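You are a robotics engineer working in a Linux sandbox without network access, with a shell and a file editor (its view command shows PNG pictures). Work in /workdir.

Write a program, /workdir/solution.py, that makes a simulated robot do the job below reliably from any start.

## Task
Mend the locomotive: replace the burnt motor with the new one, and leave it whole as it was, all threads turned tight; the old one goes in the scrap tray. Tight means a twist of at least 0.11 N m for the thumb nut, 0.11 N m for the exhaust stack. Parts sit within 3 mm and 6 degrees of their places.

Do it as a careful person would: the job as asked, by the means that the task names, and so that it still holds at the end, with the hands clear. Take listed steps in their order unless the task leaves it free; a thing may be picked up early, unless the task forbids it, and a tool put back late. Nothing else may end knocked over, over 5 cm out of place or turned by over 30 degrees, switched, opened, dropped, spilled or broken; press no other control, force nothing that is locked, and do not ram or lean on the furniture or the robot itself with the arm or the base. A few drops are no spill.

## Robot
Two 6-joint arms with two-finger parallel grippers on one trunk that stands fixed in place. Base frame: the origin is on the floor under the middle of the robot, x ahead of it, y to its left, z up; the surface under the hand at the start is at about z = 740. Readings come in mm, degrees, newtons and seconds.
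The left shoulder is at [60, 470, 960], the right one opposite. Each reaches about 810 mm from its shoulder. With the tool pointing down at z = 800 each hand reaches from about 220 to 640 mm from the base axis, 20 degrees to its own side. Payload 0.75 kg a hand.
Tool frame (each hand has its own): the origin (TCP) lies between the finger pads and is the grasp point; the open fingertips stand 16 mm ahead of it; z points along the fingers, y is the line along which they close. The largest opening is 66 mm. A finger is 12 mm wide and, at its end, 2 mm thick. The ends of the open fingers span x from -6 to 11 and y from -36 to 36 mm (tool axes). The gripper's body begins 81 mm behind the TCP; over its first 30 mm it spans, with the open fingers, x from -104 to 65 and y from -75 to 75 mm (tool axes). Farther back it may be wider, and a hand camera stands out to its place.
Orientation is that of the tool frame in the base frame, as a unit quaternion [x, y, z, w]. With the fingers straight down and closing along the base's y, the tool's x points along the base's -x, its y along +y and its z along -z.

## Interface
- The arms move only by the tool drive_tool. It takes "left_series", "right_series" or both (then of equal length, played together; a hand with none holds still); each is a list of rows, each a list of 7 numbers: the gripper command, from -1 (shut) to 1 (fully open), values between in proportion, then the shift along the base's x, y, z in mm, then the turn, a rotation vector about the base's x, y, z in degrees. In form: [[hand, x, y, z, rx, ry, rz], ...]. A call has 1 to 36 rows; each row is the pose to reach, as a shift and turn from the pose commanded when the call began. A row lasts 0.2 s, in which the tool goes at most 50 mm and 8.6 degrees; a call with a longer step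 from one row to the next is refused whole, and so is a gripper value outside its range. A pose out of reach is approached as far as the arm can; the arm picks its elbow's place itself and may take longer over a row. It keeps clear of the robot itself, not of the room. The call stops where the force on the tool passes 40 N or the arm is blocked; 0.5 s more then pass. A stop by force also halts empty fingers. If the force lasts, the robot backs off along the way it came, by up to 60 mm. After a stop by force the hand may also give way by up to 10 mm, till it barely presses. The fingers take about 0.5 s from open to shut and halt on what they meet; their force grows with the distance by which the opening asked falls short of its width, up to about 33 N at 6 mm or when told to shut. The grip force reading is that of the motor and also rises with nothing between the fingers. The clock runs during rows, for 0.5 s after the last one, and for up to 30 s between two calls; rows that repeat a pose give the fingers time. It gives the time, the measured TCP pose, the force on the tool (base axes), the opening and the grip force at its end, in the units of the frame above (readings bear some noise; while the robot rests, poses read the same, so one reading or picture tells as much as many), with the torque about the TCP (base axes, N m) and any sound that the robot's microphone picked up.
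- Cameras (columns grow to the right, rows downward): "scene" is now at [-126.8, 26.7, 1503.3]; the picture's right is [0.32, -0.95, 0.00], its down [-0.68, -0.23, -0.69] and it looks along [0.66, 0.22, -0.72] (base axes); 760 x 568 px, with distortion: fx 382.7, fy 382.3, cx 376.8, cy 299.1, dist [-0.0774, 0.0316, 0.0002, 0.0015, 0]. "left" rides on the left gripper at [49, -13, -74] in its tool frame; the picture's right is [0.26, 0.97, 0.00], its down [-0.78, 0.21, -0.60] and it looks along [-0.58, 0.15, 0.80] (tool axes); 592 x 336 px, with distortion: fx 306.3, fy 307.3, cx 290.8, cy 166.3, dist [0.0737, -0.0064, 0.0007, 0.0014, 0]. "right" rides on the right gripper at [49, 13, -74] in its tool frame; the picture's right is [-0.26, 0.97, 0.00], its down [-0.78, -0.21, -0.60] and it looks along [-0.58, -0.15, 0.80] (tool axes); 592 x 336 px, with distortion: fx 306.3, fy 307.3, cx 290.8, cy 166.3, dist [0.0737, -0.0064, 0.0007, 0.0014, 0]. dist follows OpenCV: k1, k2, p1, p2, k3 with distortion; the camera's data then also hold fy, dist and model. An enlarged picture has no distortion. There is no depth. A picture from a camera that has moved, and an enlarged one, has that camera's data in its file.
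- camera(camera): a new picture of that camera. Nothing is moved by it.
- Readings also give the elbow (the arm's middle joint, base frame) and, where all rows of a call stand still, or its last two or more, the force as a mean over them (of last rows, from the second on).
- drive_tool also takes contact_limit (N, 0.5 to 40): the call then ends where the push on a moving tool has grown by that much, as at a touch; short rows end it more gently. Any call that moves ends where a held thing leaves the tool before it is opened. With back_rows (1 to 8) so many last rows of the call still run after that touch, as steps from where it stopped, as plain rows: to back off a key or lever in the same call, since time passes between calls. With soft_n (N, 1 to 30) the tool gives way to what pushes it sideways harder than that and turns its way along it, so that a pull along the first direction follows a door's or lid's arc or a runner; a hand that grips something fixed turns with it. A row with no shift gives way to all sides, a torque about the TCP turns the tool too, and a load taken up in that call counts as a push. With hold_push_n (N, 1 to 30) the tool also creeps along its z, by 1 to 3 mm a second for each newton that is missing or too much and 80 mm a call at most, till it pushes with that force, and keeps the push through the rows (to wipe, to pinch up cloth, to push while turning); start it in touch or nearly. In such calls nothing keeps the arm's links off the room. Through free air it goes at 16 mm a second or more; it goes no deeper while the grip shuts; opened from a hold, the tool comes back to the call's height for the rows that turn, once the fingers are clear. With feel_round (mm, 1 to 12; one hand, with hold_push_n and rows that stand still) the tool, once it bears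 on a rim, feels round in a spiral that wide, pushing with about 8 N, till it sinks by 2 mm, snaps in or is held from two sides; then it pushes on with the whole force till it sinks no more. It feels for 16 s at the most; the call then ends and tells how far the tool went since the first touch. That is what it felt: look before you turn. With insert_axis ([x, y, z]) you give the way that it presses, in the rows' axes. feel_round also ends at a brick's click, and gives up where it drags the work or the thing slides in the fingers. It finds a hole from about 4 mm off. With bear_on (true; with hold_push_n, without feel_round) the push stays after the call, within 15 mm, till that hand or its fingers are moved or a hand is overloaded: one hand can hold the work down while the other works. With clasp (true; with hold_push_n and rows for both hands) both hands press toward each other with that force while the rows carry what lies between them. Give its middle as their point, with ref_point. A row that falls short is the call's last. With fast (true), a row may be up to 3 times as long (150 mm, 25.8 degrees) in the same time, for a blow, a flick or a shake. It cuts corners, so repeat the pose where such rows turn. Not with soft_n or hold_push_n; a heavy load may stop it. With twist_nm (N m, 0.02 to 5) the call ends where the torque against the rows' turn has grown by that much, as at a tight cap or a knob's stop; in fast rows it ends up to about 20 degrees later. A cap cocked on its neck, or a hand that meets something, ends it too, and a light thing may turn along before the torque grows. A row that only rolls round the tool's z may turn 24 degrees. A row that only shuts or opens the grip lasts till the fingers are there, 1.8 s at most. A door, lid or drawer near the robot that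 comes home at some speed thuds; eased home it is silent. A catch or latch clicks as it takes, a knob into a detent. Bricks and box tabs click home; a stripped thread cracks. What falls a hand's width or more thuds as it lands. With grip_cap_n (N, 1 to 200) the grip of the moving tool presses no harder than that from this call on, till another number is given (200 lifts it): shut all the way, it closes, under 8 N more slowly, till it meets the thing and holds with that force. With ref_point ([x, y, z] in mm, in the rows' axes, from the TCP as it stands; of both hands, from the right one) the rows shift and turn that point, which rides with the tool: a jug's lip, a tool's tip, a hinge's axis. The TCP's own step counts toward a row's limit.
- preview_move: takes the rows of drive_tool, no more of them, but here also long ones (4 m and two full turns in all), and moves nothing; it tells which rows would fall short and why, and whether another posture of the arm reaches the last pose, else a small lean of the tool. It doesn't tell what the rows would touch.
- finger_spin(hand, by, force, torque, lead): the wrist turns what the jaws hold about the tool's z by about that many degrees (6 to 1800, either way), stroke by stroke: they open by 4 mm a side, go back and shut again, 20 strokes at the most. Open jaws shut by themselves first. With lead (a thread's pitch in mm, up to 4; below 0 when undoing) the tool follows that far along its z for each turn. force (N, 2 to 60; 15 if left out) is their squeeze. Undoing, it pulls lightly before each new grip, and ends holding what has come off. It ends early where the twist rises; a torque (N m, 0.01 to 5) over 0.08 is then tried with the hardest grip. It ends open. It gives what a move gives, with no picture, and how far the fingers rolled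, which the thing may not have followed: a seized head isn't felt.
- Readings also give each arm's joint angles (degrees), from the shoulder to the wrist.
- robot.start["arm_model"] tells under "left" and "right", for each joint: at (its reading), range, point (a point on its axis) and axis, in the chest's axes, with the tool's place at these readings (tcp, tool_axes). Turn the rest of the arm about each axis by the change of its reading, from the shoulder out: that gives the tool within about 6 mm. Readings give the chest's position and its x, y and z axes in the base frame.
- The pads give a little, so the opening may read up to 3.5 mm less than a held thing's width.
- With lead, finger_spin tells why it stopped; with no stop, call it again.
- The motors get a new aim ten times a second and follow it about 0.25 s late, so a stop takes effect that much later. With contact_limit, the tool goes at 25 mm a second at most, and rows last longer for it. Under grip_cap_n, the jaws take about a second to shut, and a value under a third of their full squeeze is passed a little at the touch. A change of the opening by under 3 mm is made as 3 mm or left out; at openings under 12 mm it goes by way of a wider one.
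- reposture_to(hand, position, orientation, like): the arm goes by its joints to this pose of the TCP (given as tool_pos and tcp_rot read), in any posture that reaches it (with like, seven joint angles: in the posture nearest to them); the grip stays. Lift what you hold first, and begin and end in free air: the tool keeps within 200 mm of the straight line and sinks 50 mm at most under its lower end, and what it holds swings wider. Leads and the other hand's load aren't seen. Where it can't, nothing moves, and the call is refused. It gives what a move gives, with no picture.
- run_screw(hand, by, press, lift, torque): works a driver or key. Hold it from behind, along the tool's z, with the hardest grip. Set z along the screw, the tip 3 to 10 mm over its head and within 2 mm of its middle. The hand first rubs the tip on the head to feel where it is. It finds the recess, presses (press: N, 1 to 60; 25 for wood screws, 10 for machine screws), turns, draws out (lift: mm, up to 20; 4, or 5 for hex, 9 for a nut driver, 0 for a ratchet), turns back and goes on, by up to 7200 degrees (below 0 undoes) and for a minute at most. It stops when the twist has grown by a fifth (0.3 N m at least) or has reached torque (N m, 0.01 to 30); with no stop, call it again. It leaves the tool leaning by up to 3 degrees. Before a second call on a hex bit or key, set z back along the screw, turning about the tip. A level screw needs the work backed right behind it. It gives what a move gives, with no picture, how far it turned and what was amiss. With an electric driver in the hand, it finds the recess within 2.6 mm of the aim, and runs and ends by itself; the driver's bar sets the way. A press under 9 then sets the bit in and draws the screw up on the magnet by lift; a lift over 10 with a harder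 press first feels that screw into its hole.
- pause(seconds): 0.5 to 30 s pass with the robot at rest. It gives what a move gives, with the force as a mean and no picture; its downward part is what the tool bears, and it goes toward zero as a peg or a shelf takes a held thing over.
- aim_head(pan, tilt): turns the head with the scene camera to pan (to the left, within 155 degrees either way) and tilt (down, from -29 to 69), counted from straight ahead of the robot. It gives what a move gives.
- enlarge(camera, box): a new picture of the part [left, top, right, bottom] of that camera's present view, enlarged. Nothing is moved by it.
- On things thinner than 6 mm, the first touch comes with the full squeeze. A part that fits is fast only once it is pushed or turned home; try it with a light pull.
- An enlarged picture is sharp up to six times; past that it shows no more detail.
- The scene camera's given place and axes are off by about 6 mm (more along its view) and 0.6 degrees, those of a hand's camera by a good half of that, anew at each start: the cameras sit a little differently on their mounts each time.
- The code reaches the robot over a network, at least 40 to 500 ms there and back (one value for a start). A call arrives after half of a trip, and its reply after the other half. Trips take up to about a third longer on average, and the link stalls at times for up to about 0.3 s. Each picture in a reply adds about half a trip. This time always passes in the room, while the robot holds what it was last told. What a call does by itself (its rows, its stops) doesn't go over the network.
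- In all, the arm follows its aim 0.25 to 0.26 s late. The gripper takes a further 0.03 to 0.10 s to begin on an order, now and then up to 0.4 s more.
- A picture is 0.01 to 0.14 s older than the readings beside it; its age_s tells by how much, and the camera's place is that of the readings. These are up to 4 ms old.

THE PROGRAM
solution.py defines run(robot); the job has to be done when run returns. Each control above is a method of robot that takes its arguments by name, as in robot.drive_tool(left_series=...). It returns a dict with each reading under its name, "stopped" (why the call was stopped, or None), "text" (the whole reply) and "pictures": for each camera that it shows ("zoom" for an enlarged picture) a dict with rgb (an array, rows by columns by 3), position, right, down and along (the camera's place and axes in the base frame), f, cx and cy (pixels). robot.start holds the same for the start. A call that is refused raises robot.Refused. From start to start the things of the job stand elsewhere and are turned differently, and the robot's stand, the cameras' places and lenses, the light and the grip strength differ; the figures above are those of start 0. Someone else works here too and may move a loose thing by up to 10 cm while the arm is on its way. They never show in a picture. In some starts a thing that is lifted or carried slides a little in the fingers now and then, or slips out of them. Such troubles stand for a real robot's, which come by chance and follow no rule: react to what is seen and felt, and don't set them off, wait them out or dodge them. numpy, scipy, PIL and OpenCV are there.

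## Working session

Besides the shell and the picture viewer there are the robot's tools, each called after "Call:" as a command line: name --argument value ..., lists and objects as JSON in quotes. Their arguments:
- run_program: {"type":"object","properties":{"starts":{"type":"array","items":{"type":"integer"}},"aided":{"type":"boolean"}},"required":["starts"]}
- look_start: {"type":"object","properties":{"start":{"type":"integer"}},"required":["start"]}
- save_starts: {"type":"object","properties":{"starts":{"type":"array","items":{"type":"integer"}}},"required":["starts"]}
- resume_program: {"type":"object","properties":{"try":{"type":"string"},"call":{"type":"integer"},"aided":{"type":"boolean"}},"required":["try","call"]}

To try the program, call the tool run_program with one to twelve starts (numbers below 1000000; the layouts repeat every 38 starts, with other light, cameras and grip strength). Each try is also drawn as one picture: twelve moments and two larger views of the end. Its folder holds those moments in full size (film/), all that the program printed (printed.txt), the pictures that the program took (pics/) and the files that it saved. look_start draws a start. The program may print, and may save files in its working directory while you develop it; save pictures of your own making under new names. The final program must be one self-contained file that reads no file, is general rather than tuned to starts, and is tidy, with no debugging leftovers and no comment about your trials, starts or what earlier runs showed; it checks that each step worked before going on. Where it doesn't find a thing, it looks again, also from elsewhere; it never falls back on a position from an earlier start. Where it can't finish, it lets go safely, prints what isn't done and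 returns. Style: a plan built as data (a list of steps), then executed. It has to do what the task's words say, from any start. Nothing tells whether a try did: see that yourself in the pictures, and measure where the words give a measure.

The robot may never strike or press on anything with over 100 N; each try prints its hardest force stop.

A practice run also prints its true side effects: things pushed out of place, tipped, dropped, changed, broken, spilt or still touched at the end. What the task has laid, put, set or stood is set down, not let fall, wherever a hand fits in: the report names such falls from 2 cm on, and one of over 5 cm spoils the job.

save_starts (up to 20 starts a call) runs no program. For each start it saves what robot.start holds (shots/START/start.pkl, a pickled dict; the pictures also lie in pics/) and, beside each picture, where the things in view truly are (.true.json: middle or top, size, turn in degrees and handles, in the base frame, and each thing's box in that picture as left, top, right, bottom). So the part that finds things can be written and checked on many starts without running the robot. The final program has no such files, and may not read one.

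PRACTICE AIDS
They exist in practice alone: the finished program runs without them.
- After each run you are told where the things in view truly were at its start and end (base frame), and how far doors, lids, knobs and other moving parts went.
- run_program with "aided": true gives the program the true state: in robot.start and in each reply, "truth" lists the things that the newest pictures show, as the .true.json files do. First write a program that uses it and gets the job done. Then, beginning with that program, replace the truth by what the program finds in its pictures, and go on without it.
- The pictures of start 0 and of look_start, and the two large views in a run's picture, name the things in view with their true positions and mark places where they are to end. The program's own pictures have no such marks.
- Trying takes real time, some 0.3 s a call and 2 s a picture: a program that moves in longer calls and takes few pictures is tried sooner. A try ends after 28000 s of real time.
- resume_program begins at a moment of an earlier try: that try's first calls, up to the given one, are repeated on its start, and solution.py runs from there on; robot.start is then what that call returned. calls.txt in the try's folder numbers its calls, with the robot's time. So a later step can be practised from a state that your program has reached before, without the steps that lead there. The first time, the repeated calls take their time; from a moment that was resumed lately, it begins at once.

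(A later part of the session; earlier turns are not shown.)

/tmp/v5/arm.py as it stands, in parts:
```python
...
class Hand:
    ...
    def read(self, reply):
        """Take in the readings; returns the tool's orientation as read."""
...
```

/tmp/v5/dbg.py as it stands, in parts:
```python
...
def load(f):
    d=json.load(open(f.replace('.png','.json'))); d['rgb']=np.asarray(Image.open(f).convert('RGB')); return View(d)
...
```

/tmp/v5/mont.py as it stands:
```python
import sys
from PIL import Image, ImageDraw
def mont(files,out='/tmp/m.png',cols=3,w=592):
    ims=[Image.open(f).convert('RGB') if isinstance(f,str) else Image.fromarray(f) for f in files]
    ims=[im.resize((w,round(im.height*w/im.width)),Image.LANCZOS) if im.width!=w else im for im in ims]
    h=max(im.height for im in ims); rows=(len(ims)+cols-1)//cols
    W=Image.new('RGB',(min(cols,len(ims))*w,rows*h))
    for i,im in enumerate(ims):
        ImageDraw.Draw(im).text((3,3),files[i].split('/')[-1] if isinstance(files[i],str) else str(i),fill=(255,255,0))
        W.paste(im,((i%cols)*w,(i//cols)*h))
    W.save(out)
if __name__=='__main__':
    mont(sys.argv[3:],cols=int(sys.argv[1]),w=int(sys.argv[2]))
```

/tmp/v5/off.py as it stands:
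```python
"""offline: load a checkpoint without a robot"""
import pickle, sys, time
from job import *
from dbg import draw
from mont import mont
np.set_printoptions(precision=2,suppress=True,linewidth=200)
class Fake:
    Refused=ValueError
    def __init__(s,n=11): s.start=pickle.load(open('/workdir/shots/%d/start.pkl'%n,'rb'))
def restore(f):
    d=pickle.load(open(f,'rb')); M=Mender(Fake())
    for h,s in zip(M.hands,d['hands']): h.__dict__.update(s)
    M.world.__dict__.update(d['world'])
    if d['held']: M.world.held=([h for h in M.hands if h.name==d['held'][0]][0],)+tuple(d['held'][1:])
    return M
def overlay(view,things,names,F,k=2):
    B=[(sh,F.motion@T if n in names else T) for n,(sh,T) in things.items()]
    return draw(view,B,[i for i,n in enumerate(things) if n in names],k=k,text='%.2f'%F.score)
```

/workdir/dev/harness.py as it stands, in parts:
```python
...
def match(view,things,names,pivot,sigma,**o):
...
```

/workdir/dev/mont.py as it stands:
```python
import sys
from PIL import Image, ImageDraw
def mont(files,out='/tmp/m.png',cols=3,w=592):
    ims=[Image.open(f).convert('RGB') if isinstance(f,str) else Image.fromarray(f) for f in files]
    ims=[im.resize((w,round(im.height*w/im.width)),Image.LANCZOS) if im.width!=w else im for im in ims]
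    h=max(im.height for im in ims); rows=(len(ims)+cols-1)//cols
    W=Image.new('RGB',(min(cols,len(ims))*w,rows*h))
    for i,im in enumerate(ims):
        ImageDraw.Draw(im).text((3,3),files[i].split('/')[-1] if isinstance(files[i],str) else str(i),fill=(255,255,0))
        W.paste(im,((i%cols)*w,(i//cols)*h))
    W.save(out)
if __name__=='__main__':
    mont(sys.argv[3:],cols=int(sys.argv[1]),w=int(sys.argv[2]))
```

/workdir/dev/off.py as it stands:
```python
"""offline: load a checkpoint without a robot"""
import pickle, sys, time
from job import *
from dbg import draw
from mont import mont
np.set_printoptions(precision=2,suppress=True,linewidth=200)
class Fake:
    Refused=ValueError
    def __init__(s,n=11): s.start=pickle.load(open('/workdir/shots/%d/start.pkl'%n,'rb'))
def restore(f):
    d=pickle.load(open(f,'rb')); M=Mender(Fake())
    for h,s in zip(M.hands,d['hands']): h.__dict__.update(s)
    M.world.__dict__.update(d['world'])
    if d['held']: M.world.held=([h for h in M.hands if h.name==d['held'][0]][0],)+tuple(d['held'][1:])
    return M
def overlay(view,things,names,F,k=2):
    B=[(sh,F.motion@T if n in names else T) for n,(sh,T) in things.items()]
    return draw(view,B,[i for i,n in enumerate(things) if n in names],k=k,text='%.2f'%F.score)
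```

```bash
cd /workdir; for r in runs/051_start*; do echo "=== $r"; grep -h '^!!\|DROP\|recovered\|GAVE\|cpu\|PREPARES' $r/out.txt | grep -v "injected" | sed 's/thumb nut/nut/; s/J6.*from/from/; s/lean.*//' | cut -c1-150 | awk 'NR<=34'; done | head -230
```

```text
=== runs/051_start1
   DROP cab near [-20.7 101.2 859.3] gap 0.0
   60 recovered cab [  0.   69.8 870.3] t0 fitted | true cab [  0.  68. 846.] y-90 t0
   DROP stack near [-16.1 -83.6 914.6] gap 0.0
!! 253 Trouble with the stack: the stack is not to be found.
!! 284 Trouble with the stack: the stack is not to be found.
!! 315 Trouble with the stack: the stack is not to be found.
!! 346 Trouble with the stack: the stack is not to be found.
GAVE UP 2 giving up on the stack
   DROP bonnet near [-137.   -30.4  854.8] gap 0.0
   374 recovered bonnet [-140.4  -84.1  791.5] t0  | true bonnet [-141.  -31.  783.] y-90 t0
   DROP rear nut near [-14.2  23.4 870.1] gap 0.0
   505 recovered rear nut [-107.4   -1.7  762. ] t90  | true nut [  0. -47. 840.] y-90 t0
   DROP front nut near [-12.3 -33.4 880.8] gap 0.0
   641 recovered front nut [-106.7   -7.9  759.2] t0  | true nut [ -8. -41. 842.] y-128 t35
   plan burnt motor PREPARES care 0.6 left pitch 26 from [  0. -14. 779.] t0 to [-128.5 -197.7  752. ] t0 
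   DROP burnt motor near [ -81.2 -121.   855. ] gap 0.0
   699 recovered burnt motor [ -85.  -126.9  764.1] t89  | true burnt motor [ -81. -121.  764.] y-38 t90
   plan bonnet PREPARES care 1 left pitch 0 from [-140.9  -31.5  751.9] t0 to [-121.9  103.8  752. ] t0 
   plan burnt motor PREPARES care 1 right pitch 90 from [ -66.5 -103.   764.1] t89 to [-197.9  -79.1  764.1] t90 
   plan burnt motor PREPARES care 1 right pitch 56 from [-198.   -84.2  764.1] t89 to [ -91.1 -276.8  752. ] t0 
!! 787 Trouble with the burnt motor: the burnt motor does not come down.
!! 794 Trouble with the burnt motor: the burnt motor does not come down.
!! 800 Trouble with the burnt motor: the burnt motor does not come down.
!! 807 Trouble with the burnt motor: the burnt motor does not come down.
GAVE UP 7 giving up on the burnt motor
!! 812 Trouble in letting go: a pose is out of reach.
cpu 1546
=== runs/051_start12
   DROP cab near [-32.5 128.5 856.7] gap 0.0
!! 86 Trouble with the cab: the cab is not to be found.
!! 117 Trouble with the cab: the cab is not to be found.
!! 148 Trouble with the cab: the cab is not to be found.
!! 179 Trouble with the cab: the cab is not to be found.
GAVE UP 1 giving up on the cab
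   DROP stack near [-48.4 -88.1 892.9] gap 0.0
   307 recovered stack [-21.6 -88.5 882.3] t0  | true stack [-23. -88. 872.] y51 t0
   DROP rear nut near [-39.7  13.1 876.9] gap 0.0
   499 recovered rear nut [-33.7  13.8 801.2] t0  | true nut [-34.  14. 800.] y134 t0
   DROP front nut near [-21.8 -61.7 868.6] gap 0.0
   651 recovered front nut [-130.2  -89.1  759.2] t0  | true nut [-13. -84. 803.] y72 t90
   DROP ballast near [-37.2 -68.5 873.6] gap 0.0
   678 recovered ballast [-105.7  -55.9  760.9] t0  | true ballast weight [-106.  -57.  757.] y-97 t0
   DROP burnt motor near [ -0.2 -11.4 863.1] gap 0.0
   709 recovered burnt motor [ 66.8 -46.  764.1] t89  | true burnt motor [ 24. -38. 806.] y-135 t90
!! 709 Trouble with the burnt motor: no hand has the room or the reach.
   712 recovered burnt motor [ 67.1 -45.7 764.1] t89  | true burnt motor [ 24. -38. 806.] y-135 t90
!! 712 Trouble with the burnt motor: no hand has the room or the reach.
   715 recovered burnt motor [ 67.1 -45.6 764.1] t89  | true burnt motor [ 24. -38. 806.] y-135 t90
!! 715 Trouble with the burnt motor: no hand has the room or the reach.
   718 recovered burnt motor [ 67.1 -45.7 764.1] t89  | true burnt motor [ 24. -38. 806.] y-135 t90
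!! 718 Trouble with the burnt motor: no hand has the room or the reach.
GAVE UP 7 giving up on the burnt motor
cpu 2801
=== runs/051_start16
   DROP rear nut near [  8.2 115.8 872.5] gap 0.0
   354 recovered rear nut [ -85.1 -211.4  759.2] t0  | true nut [  4.  87. 809.] y160 t0
   DROP front nut near [-11.9 -35.2 874.1] gap 0.0
   494 recovered front nut [-11.  -40.8 841.2] t0  | true nut [-11. -41. 840.] y169 t0
   DROP ballast near [ 41.4  71.1 860.3] gap 0.0
   571 recovered ballast [ 20.8 -13.2 832.9] t0  | true ballast weight [ 71.  55. 767.] y-95 t90
!! 575 Trouble with the ballast: the ballast is not where it was.
!! 611 Trouble with the ballast: the ballast is not to be found.
!! 642 Trouble with the ballast: the ballast is not to be found.
!! 673 Trouble with the ballast: the ballast is not to be found.
GAVE UP 6 giving up on the ballast
   DROP burnt motor near [ 12.6 -76.6 877.1] gap 0.0
   702 recovered burnt motor [-15.  -61.2 806.1] t90  | true burnt motor [ -8. -62. 806.] y-92 t90
   plan burnt motor PREPARES care 1 right pitch 56 from [ 15.2 -61.9 806.1] t90 to [ -53.7 -276.8  752. ] t0 
!! 730 Trouble with the burnt motor: the burnt motor does not come down.
   748 recovered burnt motor [ -61.7 -312.9  782.3] t0  | true burnt motor [ -62. -312.  774.] y-142 t0
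   DROP new motor near [ -4.8 125.3 828.9] gap 0.0
   806 recovered new motor [-21.6 147.4 764.1] t90  | true new motor [-14. 146. 764.] y-91 t90
   plan cab PREPARES care 1 left pitch 0 from [-94.8 250.4 751.9] t0 to [-64.1 325.9 752. ] t0 
!! 810 Trouble with the new motor: the cab is not where it was.
   817 recovered new motor [-21.6 147.3 764.1] t90  | true new motor [-14. 146. 764.] y-91 t90
!! 817 Trouble with the new motor: no hand has the room or the reach.
   820 recovered new motor [-21.6 147.3 764.1] t90  | true new motor [-14. 146. 764.] y-91 t90
!! 820 Trouble with the new motor: no hand has the room or the reach.
   823 recovered new motor [-21.6 147.3 764.1] t90  | true new motor [-14. 146. 764.] y-91 t90
!! 823 Trouble with the new motor: no hand has the room or the reach.
GAVE UP 8 giving up on the new motor
cpu 789
=== runs/051_start17
   DROP cab near [-15.3 102.1 860.5] gap 0.0
   61 recovered cab [  0.   69.8 870.3] t0 fitted | true cab [  0.  68. 846.] y-90 t0
!! 197 Trouble with the stack: stopped in row 8 (left hand): the held thing left the tool; the commanded pose is now the measured one.
   204 recovered stack [ -0.  -86.1 882.4] t0 fitted | true stack [  0. -86. 875.] y4 t0
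   DROP stack near [ -9.3 -88.5 905.2] gap 0.0
   241 recovered stack [  41.3 -162.8  761.4] t87  | true stack [  35. -169.  761.] y-48 t86
   DROP rear nut near [-97.6  88.8 865.2] gap 0.0
   395 recovered rear nut [-95.6  90.4 759.2] t0  | true nut [-95.  90. 758.] y68 t0
   DROP front nut near [-22.5  -5.4 869.3] gap 0.0
   532 recovered front nut [-96.1 -14.9 761.1] t42  | true nut [-94. -14. 758.] y-34 t180
   DROP ballast near [-135.4  119.   774.8] gap 0.0
   561 recovered ballast [-135.   116.4  760.9] t0  | true ballast weight [-134.  116.  757.] y-90 t0
   plan burnt motor PREPARES care 1 left pitch 12 from [  0. -14. 779.] t0 to [-128.5 -197.7  752. ] t0 
   DROP burnt motor near [  0.7 -17.4 851.9] gap 0.0
   592 recovered burnt motor [ -0.  -14.  809.3] t0 fitted | true burnt motor [  1. -14. 801.] y-93 t0
   plan burnt motor PREPARES care 1 left pitch 12 from [  0. -14. 779.] t0 to [-128.5 -197.7  752. ] t0 
   DROP new motor near [-39.9  32.9 812.8] gap 0.0
   689 recovered new motor [ 45.7  74.4 764.1] t90  | true new motor [-106.    5.  774.] y115 t180
!! 689 Trouble with the new motor: no hand has the room or the reach.
   692 recovered new motor [ 45.7  74.4 764.1] t90  | true new motor [-106.    5.  774.] y115 t180
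!! 692 Trouble with the new motor: no hand has the room or the reach.
   695 recovered new motor [  32.3 -104.1  764.1] t89  | true new motor [-106.    5.  774.] y115 t180
!! 695 Trouble with the new motor: no hand has the room or the reach.
   698 recovered new motor [  32.  -103.3  764.1] t89  | true new motor [-106.    5.  774.] y115 t180
!! 698 Trouble with the new motor: no hand has the room or the reach.
GAVE UP 8 giving up on the new motor
cpu 952
=== runs/051_start19
   DROP cab near [-57.9 194.6 841.1] gap 0.0
   64 recovered cab [-36.1 159.2 828.3] t0  | true cab [-41. 156. 804.] y-90 t0
   DROP stack near [ -28.3 -120.3  892.1] gap 0.0
   228 recovered stack [ -62.9 -120.9  761.4] t86  | true stack [ -54. -120.  761.] y81 t86
   DROP bonnet near [-65.1 301.1 858.7] gap 0.0
!! 286 Trouble with the bonnet: the bonnet is not to be found.
!! 317 Trouble with the bonnet: the bonnet is not to be found.
!! 348 Trouble with the bonnet: the bonnet is not to be found.
!! 379 Trouble with the bonnet: the bonnet is not to be found.
GAVE UP 3 giving up on the bonnet
   DROP rear nut near [-25.2 143.3 867.7] gap 0.0
   507 recovered rear nut [-36.5 133.5 762. ] t90  | true nut [-36. 133. 761.] y-131 t90
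   DROP front nut near [-44.5 213.  864. ] gap 0.0
   647 recovered front nut [ 21.8 117.2 759.2] t0  | true nut [-48. 166. 862.] y135 t3
   DROP ballast near [ -9.8  23.9 873.2] gap 0.0
   675 recovered ballast [ 23.3 -14.7 802.9] t0  | true ballast weight [  1. -15. 829.] y-90 t0
!! 675 Trouble with the ballast: no hand has the room or the reach.
   678 recovered ballast [ 23.2 -14.7 802.9] t0  | true ballast weight [  1. -15. 829.] y-90 t0
!! 678 Trouble with the ballast: no hand has the room or the reach.
   681 recovered ballast [ 23.2 -14.7 802.9] t0  | true ballast weight [  1. -15. 829.] y-90 t0
!! 681 Trouble with the ballast: no hand has the room or the reach.
   684 recovered ballast [ 23.3 -14.7 802.9] t0  | true ballast weight [  1. -15. 829.] y-90 t0
!! 684 Trouble with the ballast: no hand has the room or the reach.
GAVE UP 6 giving up on the ballast
!! 697 Trouble with the burnt motor: the fingers did not close on the burnt motor.
   706 recovered burnt motor [ -0.  -14.  809.3] t0  | true burnt motor [  0. -14. 801.] y-91 t0
!! 709 Trouble with the burnt motor: the burnt motor is not where it was.
!! 746 Trouble with the burnt motor: the burnt motor is not to be found.
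!! 778 Trouble with the burnt motor: the burnt motor is not to be found.
!! 810 Trouble with the burnt motor: the burnt motor is not to be found.
GAVE UP 7 giving up on the burnt motor
cpu 2116
=== runs/051_start2
   DROP cab near [ -0.3  71.1 897.8] gap 0.0
   62 recovered cab [  0.   69.8 870.3] t0 fitted | true cab [  0.  67. 846.] y-90 t0
   DROP stack near [-47.7 -86.7 892.9] gap 0.0
!! 249 Trouble with the stack: the stack is not to be found.
   280 recovered stack [  32.  -232.2  761.4] t87  | true stack [-116.  -88.  761.] y88 t86
!! 305 Trouble with the bonnet: the bonnet does not come down.
   DROP bonnet near [-139.5  -31.6  777.6] gap 0.0
!! 346 Trouble with the bonnet: the bonnet is not to be found.
!! 377 Trouble with the bonnet: the bonnet is not to be found.
!! 408 Trouble with the bonnet: the bonnet is not to be found.
GAVE UP 3 giving up on the bonnet
   DROP rear nut near [-15.4  21.6 876. ] gap 0.0
   530 recovered rear nut [-69.6  -0.9 762. ] t90  | true nut [ -1. -47. 840.] y-90 t0
   DROP front nut near [-16.9 -46.8 875.1] gap 0.0
   652 recovered front nut [-10.6 -86.2 804. ] t90  | true nut [-12. -87. 804.] y119 t90
   plan front nut PREPARES care 0.6 right pitch 102 from [-16.9 -89.7 804. ] t90 to [-130.   -48.8  762. ] t90 
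!! 663 Trouble with the front nut: the fingers did not close on the front nut.
   671 recovered front nut [-10.7 -86.4 804.1] t90  | true nut [-11. -87. 804.] y119 t90
   plan front nut PREPARES care 0.6 right pitch 102 from [-17.  -89.8 804.2] t90 to [-130.   -48.8  762. ] t90 
!! 682 Trouble with the front nut: the fingers did not close on the front nut.
   690 recovered front nut [-13.2 -81.2 804.4] t90  | true nut [-13. -81. 803.] y121 t90
   plan front nut PREPARES care 0.6 right pitch 114 from [-19.4 -84.7 804.4] t90 to [-130.   -48.8  762. ] t90 
!! 714 Trouble with the front nut: stopped in row 3 (right hand): the force on the tool passed its limit at 40 N (the readings are from after the stop
!! 718 Trouble with the front nut: stopped in row 3 (right hand): the force on the tool passed its limit at 40 N (the readings are from after the stop
GAVE UP 5 giving up on the front nut
!! 722 Trouble in letting go: stopped in row 3 (right hand): the force on the tool passed its limit at 40 N (the readings are from after the stop); th
   DROP ballast near [-110.5  -58.5  859.8] gap 0.0
   764 recovered ballast [-85.1 -36.4 760.9] t0  | true ballast weight [-85. -37. 757.] y-78 t0
   DROP burnt motor near [ -2.9 -17.7 853.4] gap 0.0
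!! 823 Trouble with the burnt motor: the burnt motor is not to be found.
   832 recovered burnt motor [ 34.  206.1 764.1] t90  | true burnt motor [  4.  -5. 810.] y-103 t25
   plan new motor PREPARES care 1 left pitch 0 from [ 52.3 236.8 752. ] t0 to [-151.4   74.1  752. ] t0 
!! 854 Trouble with the burnt motor: the new motor does not come down.
   871 recovered burnt motor [ 34.  206.1 764.1] t90  | true burnt motor [  4.  -5. 810.] y-103 t25
=== runs/051_start3
   DROP cab near [-18.  103.6 860.9] gap 0.0
   61 recovered cab [  0.   69.8 870.3] t0 fitted | true cab [ -1.  67. 846.] y-90 t0
   DROP stack near [-66.1 -86.4 894.6] gap 0.0
   228 recovered stack [-54.9 -85.8 778.4] t0  | true stack [-56. -86. 768.] y27 t0
   DROP rear nut near [-100.7 -173.6  856.8] gap 0.0
   394 recovered rear nut [-106.1 -166.6  759.2] t0  | true nut [  0. -46. 840.] y-90 t0
   DROP front nut near [ -32.8 -136.2  874.9] gap 0.0
   525 recovered front nut [ -22.2 -193.3  762. ] t90  | true nut [ -23. -193.  761.] y-148 t90
   DROP ballast near [ -34.9 -113.4  891.1] gap 0.0
   557 recovered ballast [-95.  -96.4 760.9] t0  | true ballast weight [-94. -96. 757.] y-77 t180
   DROP burnt motor near [  8.9 -67.3 892.5] gap 0.0
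   587 recovered burnt motor [  45.1 -219.9  764.1] t90  | true burnt motor [  38. -224.  772.] y-31 t114
   plan burnt motor PREPARES care 1 right pitch 90 from [  48.4 -250.   764.1] t90 to [-197.9 -237.3  764.1] t90 
!! 590 Trouble with the burnt motor: the burnt motor is not where it was.
   618 recovered burnt motor [  44.1 -212.   764.1] t89  | true burnt motor [  38. -224.  772.] y-31 t114
   plan burnt motor PREPARES care 1 right pitch 90 from [  42.  -242.2  764.1] t89 to [-197.9 -237.3  764.1] t90 
!! 622 Trouble with the burnt motor: the burnt motor is not where it was.
!! 659 Trouble with the burnt motor: the burnt motor is not to be found.
!! 691 Trouble with the burnt motor: the burnt motor is not to be found.
GAVE UP 7 giving up on the burnt motor
cpu 650
=== runs/051_start4
   DROP cab near [-83.1 223.6 834.3] gap 0.0
   64 recovered cab [-65.  184.9 828.3] t0  | true cab [-65. 178. 804.] y-90 t0
   DROP stack near [-112.3  -86.8  891.2] gap 0.0
   196 recovered stack [-97.5 -89.9 778.4] t0  | true stack [-98. -90. 768.] y-2 t0
   DROP rear nut near [-16.   18.6 874.6] gap 0.0
   365 recovered rear nut [ -1.1   5.4 843.1] t41  | true nut [  0. -47. 840.] y-90 t0
!! 368 Trouble with the rear nut: the rear nut is not where it was.
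   375 recovered rear nut [105.5 504.  749.1] t42  | true nut [  0. -47. 840.] y-90 t0
   DROP front nut near [-107.8  -15.   874.4] gap 0.0
   506 recovered front nut [ -1.4   4.7 843.1] t41  | true nut [-101.  -25.  758.] y77 t0
!! 509 Trouble with the front nut: the front nut is not where it was.
   516 recovered front nut [-82.8 -94.  759.2] t0  | true nut [-101.  -25.  758.] y77 t0
   DROP ballast near [-30.6 -14.1 862.4] gap 0.0
   547 recovered ballast [  5.8 -16.3 832.9] t0  | true ballast weight [ -3. -15. 843.] y-85 t16
!! 554 Trouble with the ballast: the ballast is not where it was.
   573 recovered ballast [ 64.8   0.4 760.9] t0  | true ballast weight [ -3. -15. 843.] y-85 t16
!! 584 Trouble with the burnt motor: stopped in row 4 (right hand): the force on the tool passed its limit at 47 N (the readings are from after the st
   593 recovered burnt motor [ -0.  -14.  809.3] t0 fitted | true burnt motor [  1. -13. 801.] y-90 t0
!! 600 Trouble with the burnt motor: stopped in row 4 (right hand): the force on the tool passed its limit at 47 N (the readings are from after the st
   609 recovered burnt motor [ -0.  -14.  809.3] t0 fitted | true burnt motor [  1. -13. 801.] y-90 t0
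!! 616 Trouble with the burnt motor: stopped in row 4 (right hand): the force on the tool passed its limit at 45 N (the readings are from after the st
   625 recovered burnt motor [ -0.  -14.  809.3] t0 fitted | true burnt motor [  1. -13. 801.] y-90 t0
!! 637 Trouble with the burnt motor: stopped in row 4 (right hand): the force on the tool passed its limit at 47 N (the readings are from after the st
   646 recovered burnt motor [ -0.  -14.  809.3] t0  | true burnt motor [  1. -13. 801.] y-89 t0
!! 649 Trouble with the burnt motor: the burnt motor is not where it was.
GAVE UP 7 giving up on the burnt motor
cpu 1072
=== runs/051_start5
```

```bash
cd /workdir; for r in runs/051_start5 runs/051_start8; do echo "=== $r"; grep -h '^!!\|DROP\|recovered\|GAVE\|cpu\|PREPARES\|STEP' $r/out.txt | grep -v "injected" | sed 's/thumb nut/nut/; s/J6.*from/from/; s/lean.*//' | cut -c1-140 | awk 'NR<=75'; done; python - <<'E'
import pstats
pstats.Stats('runs/051_start12/prof.out').sort_stats('cumtime').print_stats(28)
E
```

```text
=== runs/051_start5
STEP 0 get_ready locomotive
STEP 1 set_aside cab
STEP 2 set_aside stack
   DROP stack near [ -8.7 -98.  893.8] gap 0.0
   216 recovered stack [ -99.7 -199.6  761.4] t87  | true stack [ -96. -189.  761.] y137 t86
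STEP 3 set_aside bonnet
   DROP bonnet near [-27.   -2.9 866.9] gap 0.0
   245 recovered bonnet [ -0.  -64.9 833.5] t0 fitted | true bonnet [  0. -28. 825.] y-90 t0
STEP 4 set_aside rear nut
   DROP rear nut near [ -6.4  -6.8 873.9] gap 0.0
   396 recovered rear nut [ -9.6  -1.6 844. ] t90  | true nut [ -1. -46. 840.] y-90 t0
   plan rear nut PREPARES care 1 right pitch 48 from [ -6.4   4.9 844. ] t90 to [ -92.  -318.2  752. ] t0 
STEP 5 set_aside front nut
   DROP front nut near [ -9.8 -81.5 884.3] gap 0.0
   579 recovered front nut [ -44.  -175.4  759.2] t0  | true nut [ -43. -176.  758.] y112 t180
STEP 6 set_aside ballast
   DROP ballast near [ -29.9 -224.7  865.5] gap 0.0
   606 recovered ballast [ -16.7 -194.8  760.9] t0  | true ballast weight [ -17. -195.  757.] y-99 t0
STEP 7 scrap burnt motor
   DROP burnt motor near [  40.3 -237.8  869.9] gap 0.0
   636 recovered burnt motor [ 167.5 -162.2  752.1] t90  | true burnt motor [ 167. -155.  752.] y179 t90
!! 636 Trouble with the burnt motor: no hand has the room or the reach.
   639 recovered burnt motor [ 167.6 -162.5  752.1] t89  | true burnt motor [ 167. -155.  752.] y179 t90
!! 639 Trouble with the burnt motor: no hand has the room or the reach.
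   642 recovered burnt motor [ 167.8 -162.9  752.1] t89  | true burnt motor [ 167. -155.  752.] y179 t90
!! 642 Trouble with the burnt motor: no hand has the room or the reach.
   645 recovered burnt motor [ 167.7 -162.8  752.1] t89  | true burnt motor [ 167. -155.  752.] y179 t90
!! 645 Trouble with the burnt motor: no hand has the room or the reach.
GAVE UP 7 giving up on the burnt motor
cpu 343
=== runs/051_start8
STEP 0 get_ready locomotive
STEP 1 set_aside cab
   DROP cab near [ -84.6 -182.1  911.7] gap 0.0
   60 recovered cab [  45.8 -154.7  793. ] t88  | true cab [  24. -165.  792.] y-68 t89
STEP 2 set_aside stack
STEP 3 set_aside bonnet
   DROP bonnet near [ -93.8 -300.5  862.5] gap 0.0
   252 recovered bonnet [ -70.9 -332.9  791.5] t0  | true bonnet [ -76. -263.  783.] y-87 t0
!! 255 Trouble with the bonnet: the board is not where it was.
!! 258 Trouble with the bonnet: the board is not where it was.
!! 261 Trouble with the bonnet: the board is not where it was.
!! 264 Trouble with the bonnet: the board is not where it was.
GAVE UP 3 giving up on the bonnet
STEP 4 set_aside rear nut
!! 270 Trouble with the rear nut: the right camera does not find the locomotive.
!! 277 Trouble with the rear nut: the board is not where it was.
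   280 recovered rear nut [ -0.   18.  841.2] t0 fitted | true nut [ -7. -47. 842.] y-90 t6
   DROP rear nut near [-31.   28.5 870.7] gap 0.0
   404 recovered rear nut [ -2.2  -6.6 843.1] t42  | true nut [  0. -47. 840.] y-90 t0
!! 422 Trouble with the rear nut: the rear nut does not come down.
   439 recovered rear nut [-127.7   24.7  759.2] t0  | true nut [-126.   23.  758.] y-96 t180
STEP 5 set_aside front nut
STEP 6 set_aside ballast
   DROP ballast near [-104.8  161.3  831.7] gap 0.0
   592 recovered ballast [-111.3  168.   760.9] t0  | true ballast weight [-112.  167.  757.] y-89 t0
STEP 7 scrap burnt motor
STEP 8 put_on new motor
STEP 9 put_on ballast
STEP 10 screw_on front nut
STEP 11 screw_on rear nut
   DROP rear nut near [-100.7  102.   868.1] gap 0.0
   1232 recovered rear nut [-118.9  114.   759.2] t0  | true nut [  0. -46. 840.] y116 t0
!! 1567 Trouble with the rear nut: the rear nut does not screw home.
   1575 recovered rear nut [-126.   101.8  759.2] t0  | true nut [  1. -46. 840.] y118 t0
!! 1917 Trouble with the rear nut: the rear nut does not screw home.
   1925 recovered rear nut [-125.6   86.5  759.2] t0  | true nut [  1. -46. 840.] y119 t0
!! 2265 Trouble with the rear nut: the rear nut does not screw home.
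   2273 recovered rear nut [-123.7   55.4  759.2] t0  | true nut [  0. -46. 840.] y119 t0
!! 2612 Trouble with the rear nut: the rear nut does not screw home.
GAVE UP 11 giving up on the rear nut
cpu 489
Fri Dec 25 06:49:39 2026    runs/051_start12/prof.out

         369788776 function calls (369736279 primitive calls) in 8773.775 seconds

   Ordered by: cumulative time
   List reduced from 714 to 28 due to restriction <28>

   ncalls  tottime  percall  cumtime  percall filename:lineno(function)
        1    0.000    0.000 8773.785 8773.785 solution.py:5(run)
        8    0.003    0.000 8773.703 1096.713 /workdir/dev/harness.py:112(steps)
        8    0.018    0.002 8773.254 1096.657 /workdir/dev/job.py:556(perform)
  327/240    0.032    0.000 8259.056   34.413 /workdir/dev/harness.py:62(g)
       12    0.004    0.000 6853.194  571.099 /workdir/dev/job.py:540(recover)
       56    0.995    0.018 6383.305  113.988 /workdir/dev/world.py:173(search)
     9515    0.827    0.000 6067.233    0.638 /workdir/dev/harness.py:46(match)
     9515    1.316    0.000 6065.464    0.637 /workdir/dev/world.py:11(match)
     9515   41.650    0.004 6064.130    0.637 /workdir/dev/vis.py:301(fit)
     9427    1.389    0.000 5973.512    0.634 /workdir/dev/world.py:163(confirm)
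        4    0.038    0.010 4194.610 1048.652 /workdir/dev/job.py:514(look_for)
    37845  107.290    0.003 3871.424    0.102 /workdir/dev/vis.py:277(refine)
       19    0.005    0.000 3246.927  170.891 /workdir/dev/world.py:145(survey)
    71237  140.427    0.002 2659.651    0.037 /workdir/dev/vis.py:168(outline)
   129099 1393.628    0.011 2435.100    0.019 /workdir/dev/vis.py:83(cast)
      712    0.151    0.000 2159.914    3.034 /workdir/dev/harness.py:34(f)
     9338 2148.168    0.230 2148.168    0.230 {built-in method select.select}
      528    0.114    0.000 1863.332    3.529 /workdir/dev/harness.py:84(drive)
      528    0.223    0.000 1859.916    3.523 /workdir/dev/arm.py:190(drive)
     9425  737.994    0.078 1693.541    0.180 /workdir/dev/vis.py:233(coarse_guesses)
      216    0.526    0.002 1322.833    6.124 /workdir/dev/arm.py:211(follow)
       10    0.004    0.000 1141.507  114.151 /workdir/dev/job.py:463(set_aside)
      173    0.032    0.000 1026.128    5.931 /workdir/dev/arm.py:246(move)
       91    0.004    0.000  978.091   10.748 /workdir/dev/job.py:245(travel)
        3    0.001    0.000  788.321  262.774 /workdir/dev/job.py:393(unscrew)
```

```bash
cd /workdir; ls runs/051_start17/pics | head -20; ls runs/051_start17/pics | wc -l; grep -c "camera\|enlarge" runs/051_start17/calls.txt; head -20 runs/051_start17/calls.txt; cat runs/051_start17/pics/$(ls runs/051_start17/pics | grep zoom.json | sed -n 5p); ls runs/051_start17/*.pkl; grep -h "search" runs/051_start17/out.txt | head -30 | cut -c1-150
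```

```text
000_left.json
000_left.png
000_right.json
000_right.png
000_scene.json
000_scene.png
007_scene.json
007_scene.png
008_zoom.json
008_zoom.png
009_zoom.json
009_zoom.png
010_zoom.json
010_zoom.png
011_zoom.json
011_zoom.png
012_zoom.json
012_zoom.png
018_left.json
018_left.png
238
116
1 2.2 s drive_tool
2 3.3 s reposture_to
3 6.8 s drive_tool
4 7.9 s reposture_to
5 9.4 s aim_head
6 9.7 s camera
7 10.6 s enlarge
8 12.3 s enlarge
9 14.0 s enlarge
10 14.6 s enlarge
11 15.2 s enlarge
12 30.0 s drive_tool
13 32.4 s drive_tool
14 33.5 s drive_tool
15 33.9 s camera
16 36.0 s drive_tool
17 36.4 s camera
18 41.3 s drive_tool
19 41.7 s camera
20 48.0 s drive_tool
{"position": [-128.3, -0.1, 1494.9], "right": [-0.0011, -1.0, 0.0], "down": [-0.7876, 0.0009, -0.6162], "along": [0.6162, -0.0007, -0.7876], "f": 1588.8, "cx": 975.1, "cy": 216.6, "age_s": 0.031}runs/051_start17/drv.pkl
runs/051_start17/s0.pkl
runs/051_start17/s1.pkl
runs/051_start17/s2.pkl
runs/051_start17/s3.pkl
runs/051_start17/s4.pkl
runs/051_start17/s5.pkl
runs/051_start17/s6.pkl
runs/051_start17/s7.pkl
runs/051_start17/t197.pkl
runs/051_start17/t234.pkl
runs/051_start17/t388.pkl
runs/051_start17/t520.pkl
runs/051_start17/t53.pkl
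runs/051_start17/t553.pkl
runs/051_start17/t584.pkl
runs/051_start17/t676.pkl
runs/051_start17/t689.pkl
runs/051_start17/t692.pkl
runs/051_start17/t695.pkl
runs/051_start17/t698.pkl
   11 search tray [  49.5 -290.1  760.2] t0 | true tray [  50. -290.  763.] y-90 t0
   11 search new motor [ 58.9 233.3 782.3] t0 | true new motor [ 59. 233. 774.] y-16 t0
   60 search cab [  0.5  69.9 870.3] t0 | true cab [  0.  68. 846.] y-90 t0
   241 search stack [  41.3 -162.8  761.4] t87 | true stack [  35. -169.  761.] y-48 t86
   395 search rear nut [-95.6  90.4 759.2] t0 | true thumb nut [-95.  90. 758.] y68 t0
   527 search front nut False False | true thumb nut [-94. -14. 758.] y-34 t180
   530 search front nut [-96.1 -14.9 761.1] t42 | true thumb nut [-94. -14. 758.] y-34 t180
   535 search front nut False False | true thumb nut [-94. -14. 758.] y-34 t180
   561 search front nut False False | true thumb nut [-94. -14. 758.] y-34 t180
   561 search ballast [-135.   116.4  760.9] t0 | true ballast weight [-134.  116.  757.] y-90 t0
   564 search front nut False False | true thumb nut [-94. -14. 758.] y-34 t180
   591 search front nut False False | true thumb nut [-94. -14. 758.] y-34 t180
   591 search burnt motor [ -0.  -13.8 809.3] t0 | true burnt motor [  1. -14. 801.] y-93 t0
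   624 search front nut False False | true thumb nut [-95.  90. 758.] y68 t0
   657 search front nut False False | true thumb nut [-95.  90. 758.] y68 t0
   684 search new motor False False | true new motor [-106.    5.  774.] y115 t180
   684 search front nut [-92.9  12.  762. ] t89 | true thumb nut [-95.  90. 758.] y68 t0
   687 search new motor [ 45.7  74.4 764.1] t90 | true new motor [-106.    5.  774.] y115 t180
   692 search new motor False False | true new motor [-106.    5.  774.] y115 t180
   695 search new motor [  32.3 -104.1  764.1] t89 | true new motor [-106.    5.  774.] y115 t180
```

```bash
cd /workdir/dev; cat > drops.py <<'E'
"""offline: the tiles before and after each injected drop"""
from off import *
import glob, re, os
from dbg import load
def events(run):
    calls=[l.split() for l in open(run+'/calls.txt')]; calls=[(int(c[0]),c[3]) for c in calls if len(c)>3]
    pics=sorted((f for f in glob.glob(run+'/pics/*.png') if '/000_' not in f),key=lambda f:int(os.path.basename(f).split('_')[0]))
    shots=[(n,k) for n,k in calls if k in('camera','enlarge')]; file=dict(zip([n for n,k in shots],pics)); Z={n for n,k in shots if k=='enlarge'}
    trip=[n for n in sorted(Z) if n-1 in Z and n-2 in Z and n+1 not in Z]
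    L=open(run+'/out.txt').read().split('\n'); out=[]
    for i,l in enumerate(L):
        m=re.match(r'!! (\d+) Trouble with the ([a-z ]+): (injected|the [a-z ]+ is not where|stopped in row \d \(\w+ hand\): the held)',l)
        if m and (m[3]=='injected' or '050' in run):
            n=int(m[1]); a=[t for t in trip if t<n]; b=[t for t in trip if t>n]
            tr=next((x.split('| true')[1] for x in L[i:] if ('search '+m[2] in x or 'recovered '+m[2] in x) and '| true' in x),'')
            if b: out.append(dict(run=run,n=n,name=m[2],before=[file[a[-1]-k] for k in (2,1,0)],after=[file[b[0]-k] for k in (2,1,0)],true=tr))
    return out
def setup(e):
    M=restore('%s/t%d.pkl'%(e['run'],e['n'])); w=M.world; w.held=None
    V=[[load(f) for f in e[k]] for k in ('before','after')]
    for vs in V:
        for v in vs: v.pose=w.scene.pose
    return M,V[0],V[1]
ALL=[e for r in sorted(glob.glob('/workdir/runs/051_*')) for e in events(r)]
if __name__=='__main__':
    for k,e in enumerate(ALL): print(k,e['run'][-7:],e['n'],e['name'],e['true'])
E
python drops.py; cat > /tmp/d.py <<'E'
import sys; sys.path.insert(0,'/workdir/dev')
from drops import *
ims=[]
for k in map(int,sys.argv[1:]):
    e=ALL[k]; M,B,A=setup(e); b,a=B[0],A[0]
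    sh=np.round(np.array(b.K[:2,2])-a.K[:2,2]); print(b.f,a.f,sh)
    d=np.linalg.norm(cv2.GaussianBlur(a.tones-b.tones,(0,0),2),axis=2); print(np.percentile(d,[50,90,99]))
    ims+= [a.rgb,cv2.applyColorMap(np.clip(d*800,0,255).astype('uint8'),cv2.COLORMAP_JET)[...,::-1]]
for i,im in enumerate(ims): cv2.imwrite('/tmp/x%02d.png'%i,im[...,::-1])
E
rm -f /tmp/x*.png; python /tmp/d.py 4 10 15 21; python mont.py 4 480 /tmp/x*.png
```

```text
0 _start1 52 cab  cab [  0.  68. 846.] y-90 t0
1 _start1 218 stack  stack [ -6. -67. 865.] y26 t86
2 _start1 366 bonnet  bonnet [-141.  -31.  783.] y-90 t0
3 _start1 493 rear nut  thumb nut [-103.    0.  758.] y-61 t0
4 _start1 629 front nut  thumb nut [ -8. -41. 842.] y-128 t35
5 _start1 692 burnt motor  burnt motor [ -81. -121.  764.] y-38 t90
6 start12 51 cab  cab [-69. 265. 804.] y62 t177
7 start12 300 stack  stack [-23. -88. 872.] y51 t0
8 start12 492 rear nut  thumb nut [-34.  14. 800.] y134 t0
9 start12 644 front nut  thumb nut [-13. -84. 803.] y72 t90
10 start12 671 ballast  ballast weight [-106.  -57.  757.] y-97 t0
11 start12 702 burnt motor  burnt motor [ 24. -38. 806.] y-135 t90
12 start16 347 rear nut  thumb nut [  4.  87. 809.] y160 t0
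13 start16 487 front nut  thumb nut [-11. -41. 840.] y169 t0
14 start16 539 ballast  ballast weight [ 71.  55. 767.] y-95 t90
15 start16 695 burnt motor  burnt motor [ -8. -62. 806.] y-92 t90
16 start16 799 new motor  new motor [-14. 146. 764.] y-91 t90
17 start17 53 cab  cab [  0.  68. 846.] y-90 t0
18 start17 234 stack  stack [  35. -169.  761.] y-48 t86
19 start17 388 rear nut  thumb nut [-95.  90. 758.] y68 t0
20 start17 520 front nut  thumb nut [-94. -14. 758.] y-34 t180
21 start17 553 ballast  ballast weight [-134.  116.  757.] y-90 t0
22 start17 584 burnt motor  burnt motor [  1. -14. 801.] y-93 t0
23 start17 676 new motor  new motor [-106.    5.  774.] y115 t180
24 start19 52 cab  cab [-41. 156. 804.] y-90 t0
25 start19 199 stack  stack [ -54. -120.  761.] y81 t86
26 start19 251 bonnet  bonnet [-133.  439.  773.] y105 t91
27 start19 500 rear nut  thumb nut [-36. 133. 761.] y-131 t90
28 start19 640 front nut  thumb nut [-48. 166. 862.] y135 t3
29 start19 668 ballast  ballast weight [  1. -15. 829.] y-90 t0
30 _start2 54 cab  cab [  0.  67. 846.] y-90 t0
31 _start2 214 stack  stack [-116.  -88.  761.] y88 t86
32 _start2 310 bonnet  bonnet [-147.  -28.  790.] y-89 t19
33 _start2 523 rear nut  thumb nut [ -1. -47. 840.] y-90 t0
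34 _start2 645 front nut  thumb nut [-12. -87. 804.] y119 t90
35 _start2 746 ballast  ballast weight [-85. -37. 757.] y-78 t0
36 _start2 787 burnt motor  burnt motor [  4.  -5. 810.] y-103 t25
37 _start3 53 cab  cab [ -1.  67. 846.] y-90 t0
38 _start3 221 stack  stack [-56. -86. 768.] y27 t0
39 _start3 387 rear nut  thumb nut [  0. -46. 840.] y-90 t0
40 _start3 518 front nut  thumb nut [ -23. -193.  761.] y-148 t90
41 _start3 550 ballast  ballast weight [-94. -96. 757.] y-77 t180
42 _start3 580 burnt motor  burnt motor [  38. -224.  772.] y-31 t114
43 _start4 52 cab  cab [-65. 178. 804.] y-90 t0
44 _start4 189 stack  stack [-98. -90. 768.] y-2 t0
45 _start4 353 rear nut  thumb nut [  0. -47. 840.] y-90 t0
46 _start4 494 front nut  thumb nut [-101.  -25.  758.] y77 t0
47 _start4 540 ballast  ballast weight [ -3. -15. 843.] y-85 t16
48 _start5 187 stack  stack [ -96. -189.  761.] y137 t86
49 _start5 237 bonnet  bonnet [  0. -28. 825.] y-90 t0
50 _start5 389 rear nut  thumb nut [ -1. -46. 840.] y-90 t0
51 _start5 572 front nut  thumb nut [ -43. -176.  758.] y112 t180
52 _start5 599 ballast  ballast weight [ -17. -195.  757.] y-99 t0
53 _start5 629 burnt motor  burnt motor [ 167. -155.  752.] y179 t90
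54 _start8 53 cab  cab [  24. -165.  792.] y-68 t89
55 _start8 217 bonnet  bonnet [ -76. -263.  783.] y-87 t0
56 _start8 397 rear nut  thumb nut [  0. -47. 840.] y-90 t0
57 _start8 584 ballast  ballast weight [-112.  167.  757.] y-89 t0
58 _start8 1225 rear nut  thumb nut [  0. -46. 840.] y116 t0
1549.2 1549.2 [0. 0.]
[0.01 0.02 0.09]
1560.3 1560.3 [0. 0.]
[0.01 0.04 0.51]
1490.9 1490.9 [0. 0.]
[0.   0.01 0.46]
1548.0 1548.0 [0. 0.]
[0.01 0.05 0.55]
```

View /tmp/m.png

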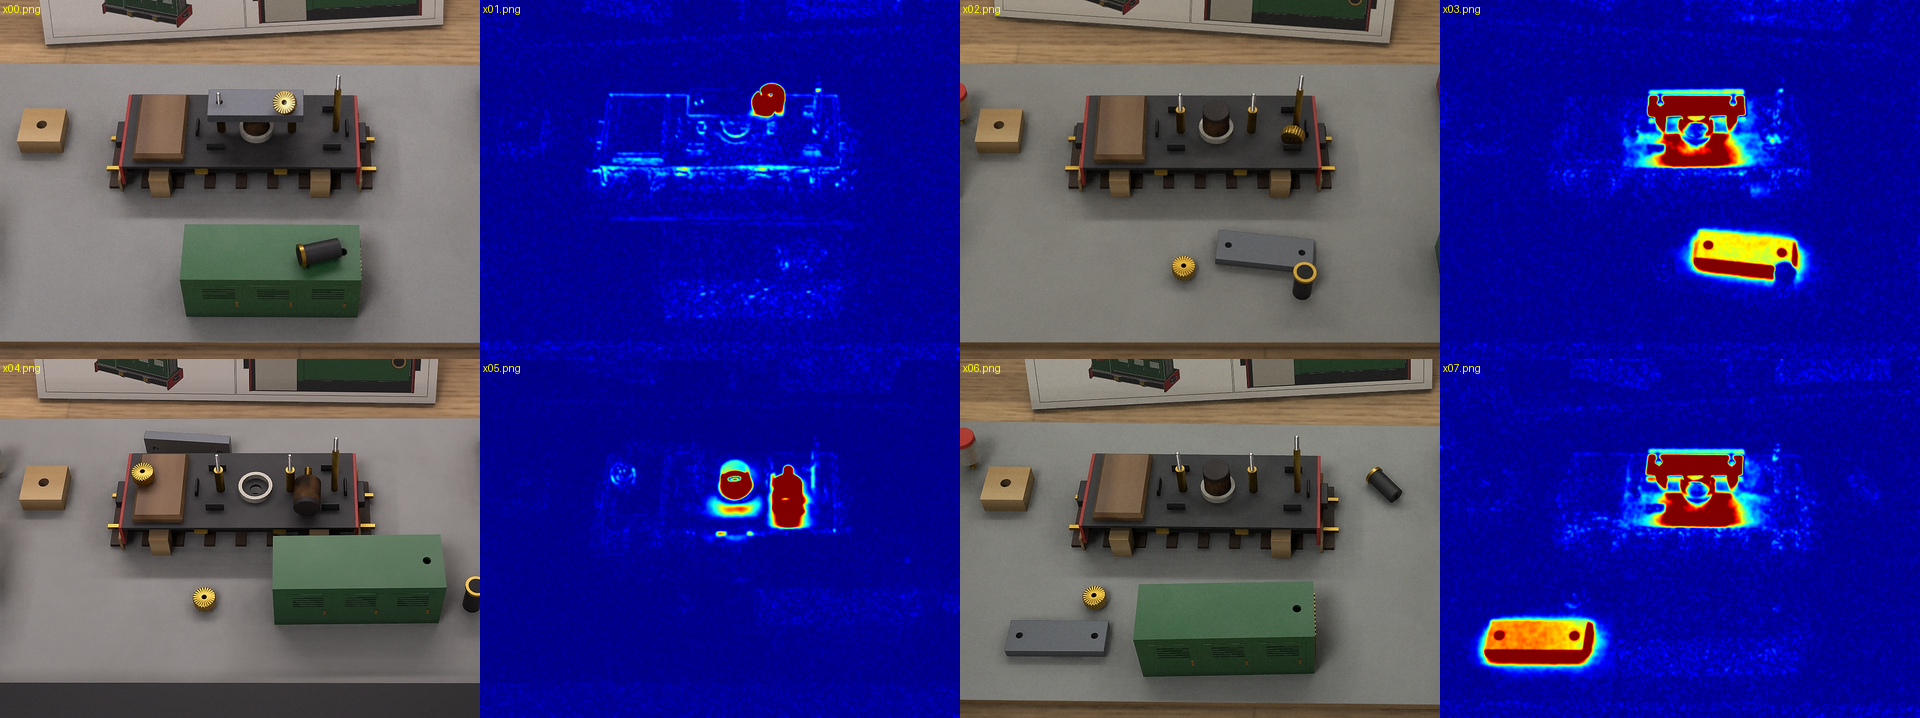

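```bash
cd /workdir; grep -n -A22 "plan burnt motor PREPARES care 1 right pitch 56" runs/051_start16/out.txt | cut -c1-220 | head -40; grep -n -A14 "plan burnt motor PREPARES care 1 right pitch 56" runs/051_start1/out.txt | cut -c1-220 | head -20; grep -n -B6 "810 Trouble" runs/051_start16/out.txt | cut -c1-200; ls runs/051_start16/ov | tail
```

```text
264:   plan burnt motor PREPARES care 1 right pitch 56 J6 [91, -164] stretch [503, 284] from [ 15.2 -61.9 806.1] t90 to [ -53.7 -276.8  752. ] t0 lean [34.  -0.7] [ 0. 56.]
265-   705 <genexpr>/sight burnt motor x [-0.6 -1.7 -1.   0.1  2.  -1. ] s0.67 n119
266-   705 <genexpr>/sight burnt motor x [-0.6 -1.7 -1.   0.1  2.  -1. ] s0.66 n119
267-   707 <genexpr>/sight burnt motor x [-0.1  0.1  0.3  0.1  0.3 -0.2] s0.64 n135
268-   707 <genexpr>/sight burnt motor x [-0.2  0.1  0.3  0.1  0.3 -0.2] s0.63 n135
269-   718 ease x6 miss [ 1.7 -0.5  1.1]
270-   719 shut gap 22.4 pad [-18.7 -62.8 808.4] tilt [32.8 -1.7]
271-   727 sight_held/sight burnt motor x [-0.5  0.4  0.2 -0.9  1.2 -0. ] s0.68 n175
272-   730 press (3,) {} foot [ -61.9 -249.6  806.6] F [-4.2, -0.1, 3.3] | right hand out of reach, approached as far as the arm can: row 4 (row 4: joint 6 at its end (1 is at the shoulder); short by 0.0 mm and 0.0 degre
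273-!! 730 Trouble with the burnt motor: the burnt motor does not come down.
274-  File "/workdir/dev/job.py", line 564, in perform
275-  File "/workdir/dev/job.py", line 481, in scrap
276-  File "/workdir/dev/job.py", line 316, in fetch
277-  File "/workdir/dev/job.py", line 334, in set_down
278-
279-== saved t730 call 730 t 1566.1 real 3636
280-   735 sight_held/sight burnt motor x [ 0.   0.1 -0.3 -0.2  0.   0.3] s0.71 n172
281-   737 press (3,) {} foot [ -65.1 -311.   753.4] F [-3.6, -0.7, 4.0] | 
282-   748 search ballast False False | true ballast weight [ 71.  55. 767.] y-95 t90
283-   748 recovered burnt motor [ -61.7 -312.9  782.3] t0  | true burnt motor [ -62. -312.  774.] y-142 t0
284-   plan burnt motor  care 1 right pitch 0 J6 [7, 30] stretch [341, 445] from [ -61.7 -312.9  752. ] t0 to [  50.4 -290.7  756. ] t0 lean [-0. -0.] [-0.1 -0. ]
285-   751 <genexpr>/sight burnt motor x [-0.6 -0.9 -0.4  0.1 -0.3  0.2] s0.78 n143
286-   751 <genexpr>/sight burnt motor x [-0.6 -0.9 -0.3  0.  -0.2  0.6] s0.78 n143
325:   plan burnt motor PREPARES care 1 right pitch 56 J6 [-130, -155] stretch [546, 296] from [-198.   -84.2  764.1] t89 to [ -91.1 -276.8  752. ] t0 lean [-34.   -0.1] [ 0. 56.]
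326-   765 <genexpr>/sight burnt motor x [ 0.6  2.6  0.6  0.  -0.   0.3] s0.56 n129
327-   765 <genexpr>/sight burnt motor x [ 0.6  2.6  0.6 -0.  -0.   0.3] s0.56 n129
328-   775 shut gap 22.0 pad [-163.8  -83.3  766.2] tilt [-34.9  -0.6]
329-   784 sight_held/sight burnt motor x [ 1.3  0.4 -0.5  0.9  0.7  0. ] s0.65 n165
330-   787 press (3,) {} foot [ -93.6 -252.7  797.4] F [-1.1, -0.6, 6.4] | right hand out of reach, approached as far as the arm can: row 4 (row 4: joint 6 at its end (1 is at the shoulder); short by 0.0 mm and 0.0 degre
331-!! 787 Trouble with the burnt motor: the burnt motor does not come down.
332-  File "/workdir/dev/job.py", line 564, in perform
333-  File "/workdir/dev/job.py", line 481, in scrap
334-  File "/workdir/dev/job.py", line 316, in fetch
335-  File "/workdir/dev/job.py", line 334, in set_down
336-
337-== saved t787 call 787 t 2043.3 real 6485
338-   791 sight_held/sight burnt motor x [-0.   0.   0.   0.1  0.   0. ] s0.63 n166
339-   794 press (3,) {} foot [ -98.1 -236.9  791. ] F [-1.6, -0.8, 2.1] | right hand out of reach, approached as far as the arm can: row 4 (row 4: joint 6 at its end (1 is at the shoulder); short by 0.0 mm and 0.0 degre
313-   806 search ballast False False | true ballast weight [ 71.  55. 767.] y-95 t90
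314-   806 recovered new motor [-21.6 147.4 764.1] t90  | true new motor [-14. 146. 764.] y-91 t90
315-   plan cab PREPARES care 1 left pitch 0 J6 [34, 18] stretch [295, 287] from [-94.8 250.4 751.9] t0 to [-64.1 325.9 752. ] t0 lean [-0.  -0.2] [0. 0.]
316-   810 <genexpr>/sight cab x [ -0.6 -10.3  -1.3   0.1   0.   -2. ] s0.08 n122
317-   810 <genexpr>/sight cab x [  0.8 -21.6  -0.1   0.   -0.    0.1] s0.21 n91
318-   810 search cab [-49.  299.7 828.3] t0 | true cab [-50. 296. 804.] y-90 t0
319:!! 810 Trouble with the new motor: the cab is not where it was.
0017_1_loco.jpg
0179_2_loco.jpg
0510_3_frontnut.jpg
0575_4_ballast.jpg
0575_5_ballast.jpg
0810_6_cab.jpg
0810_7_cab.jpg
```

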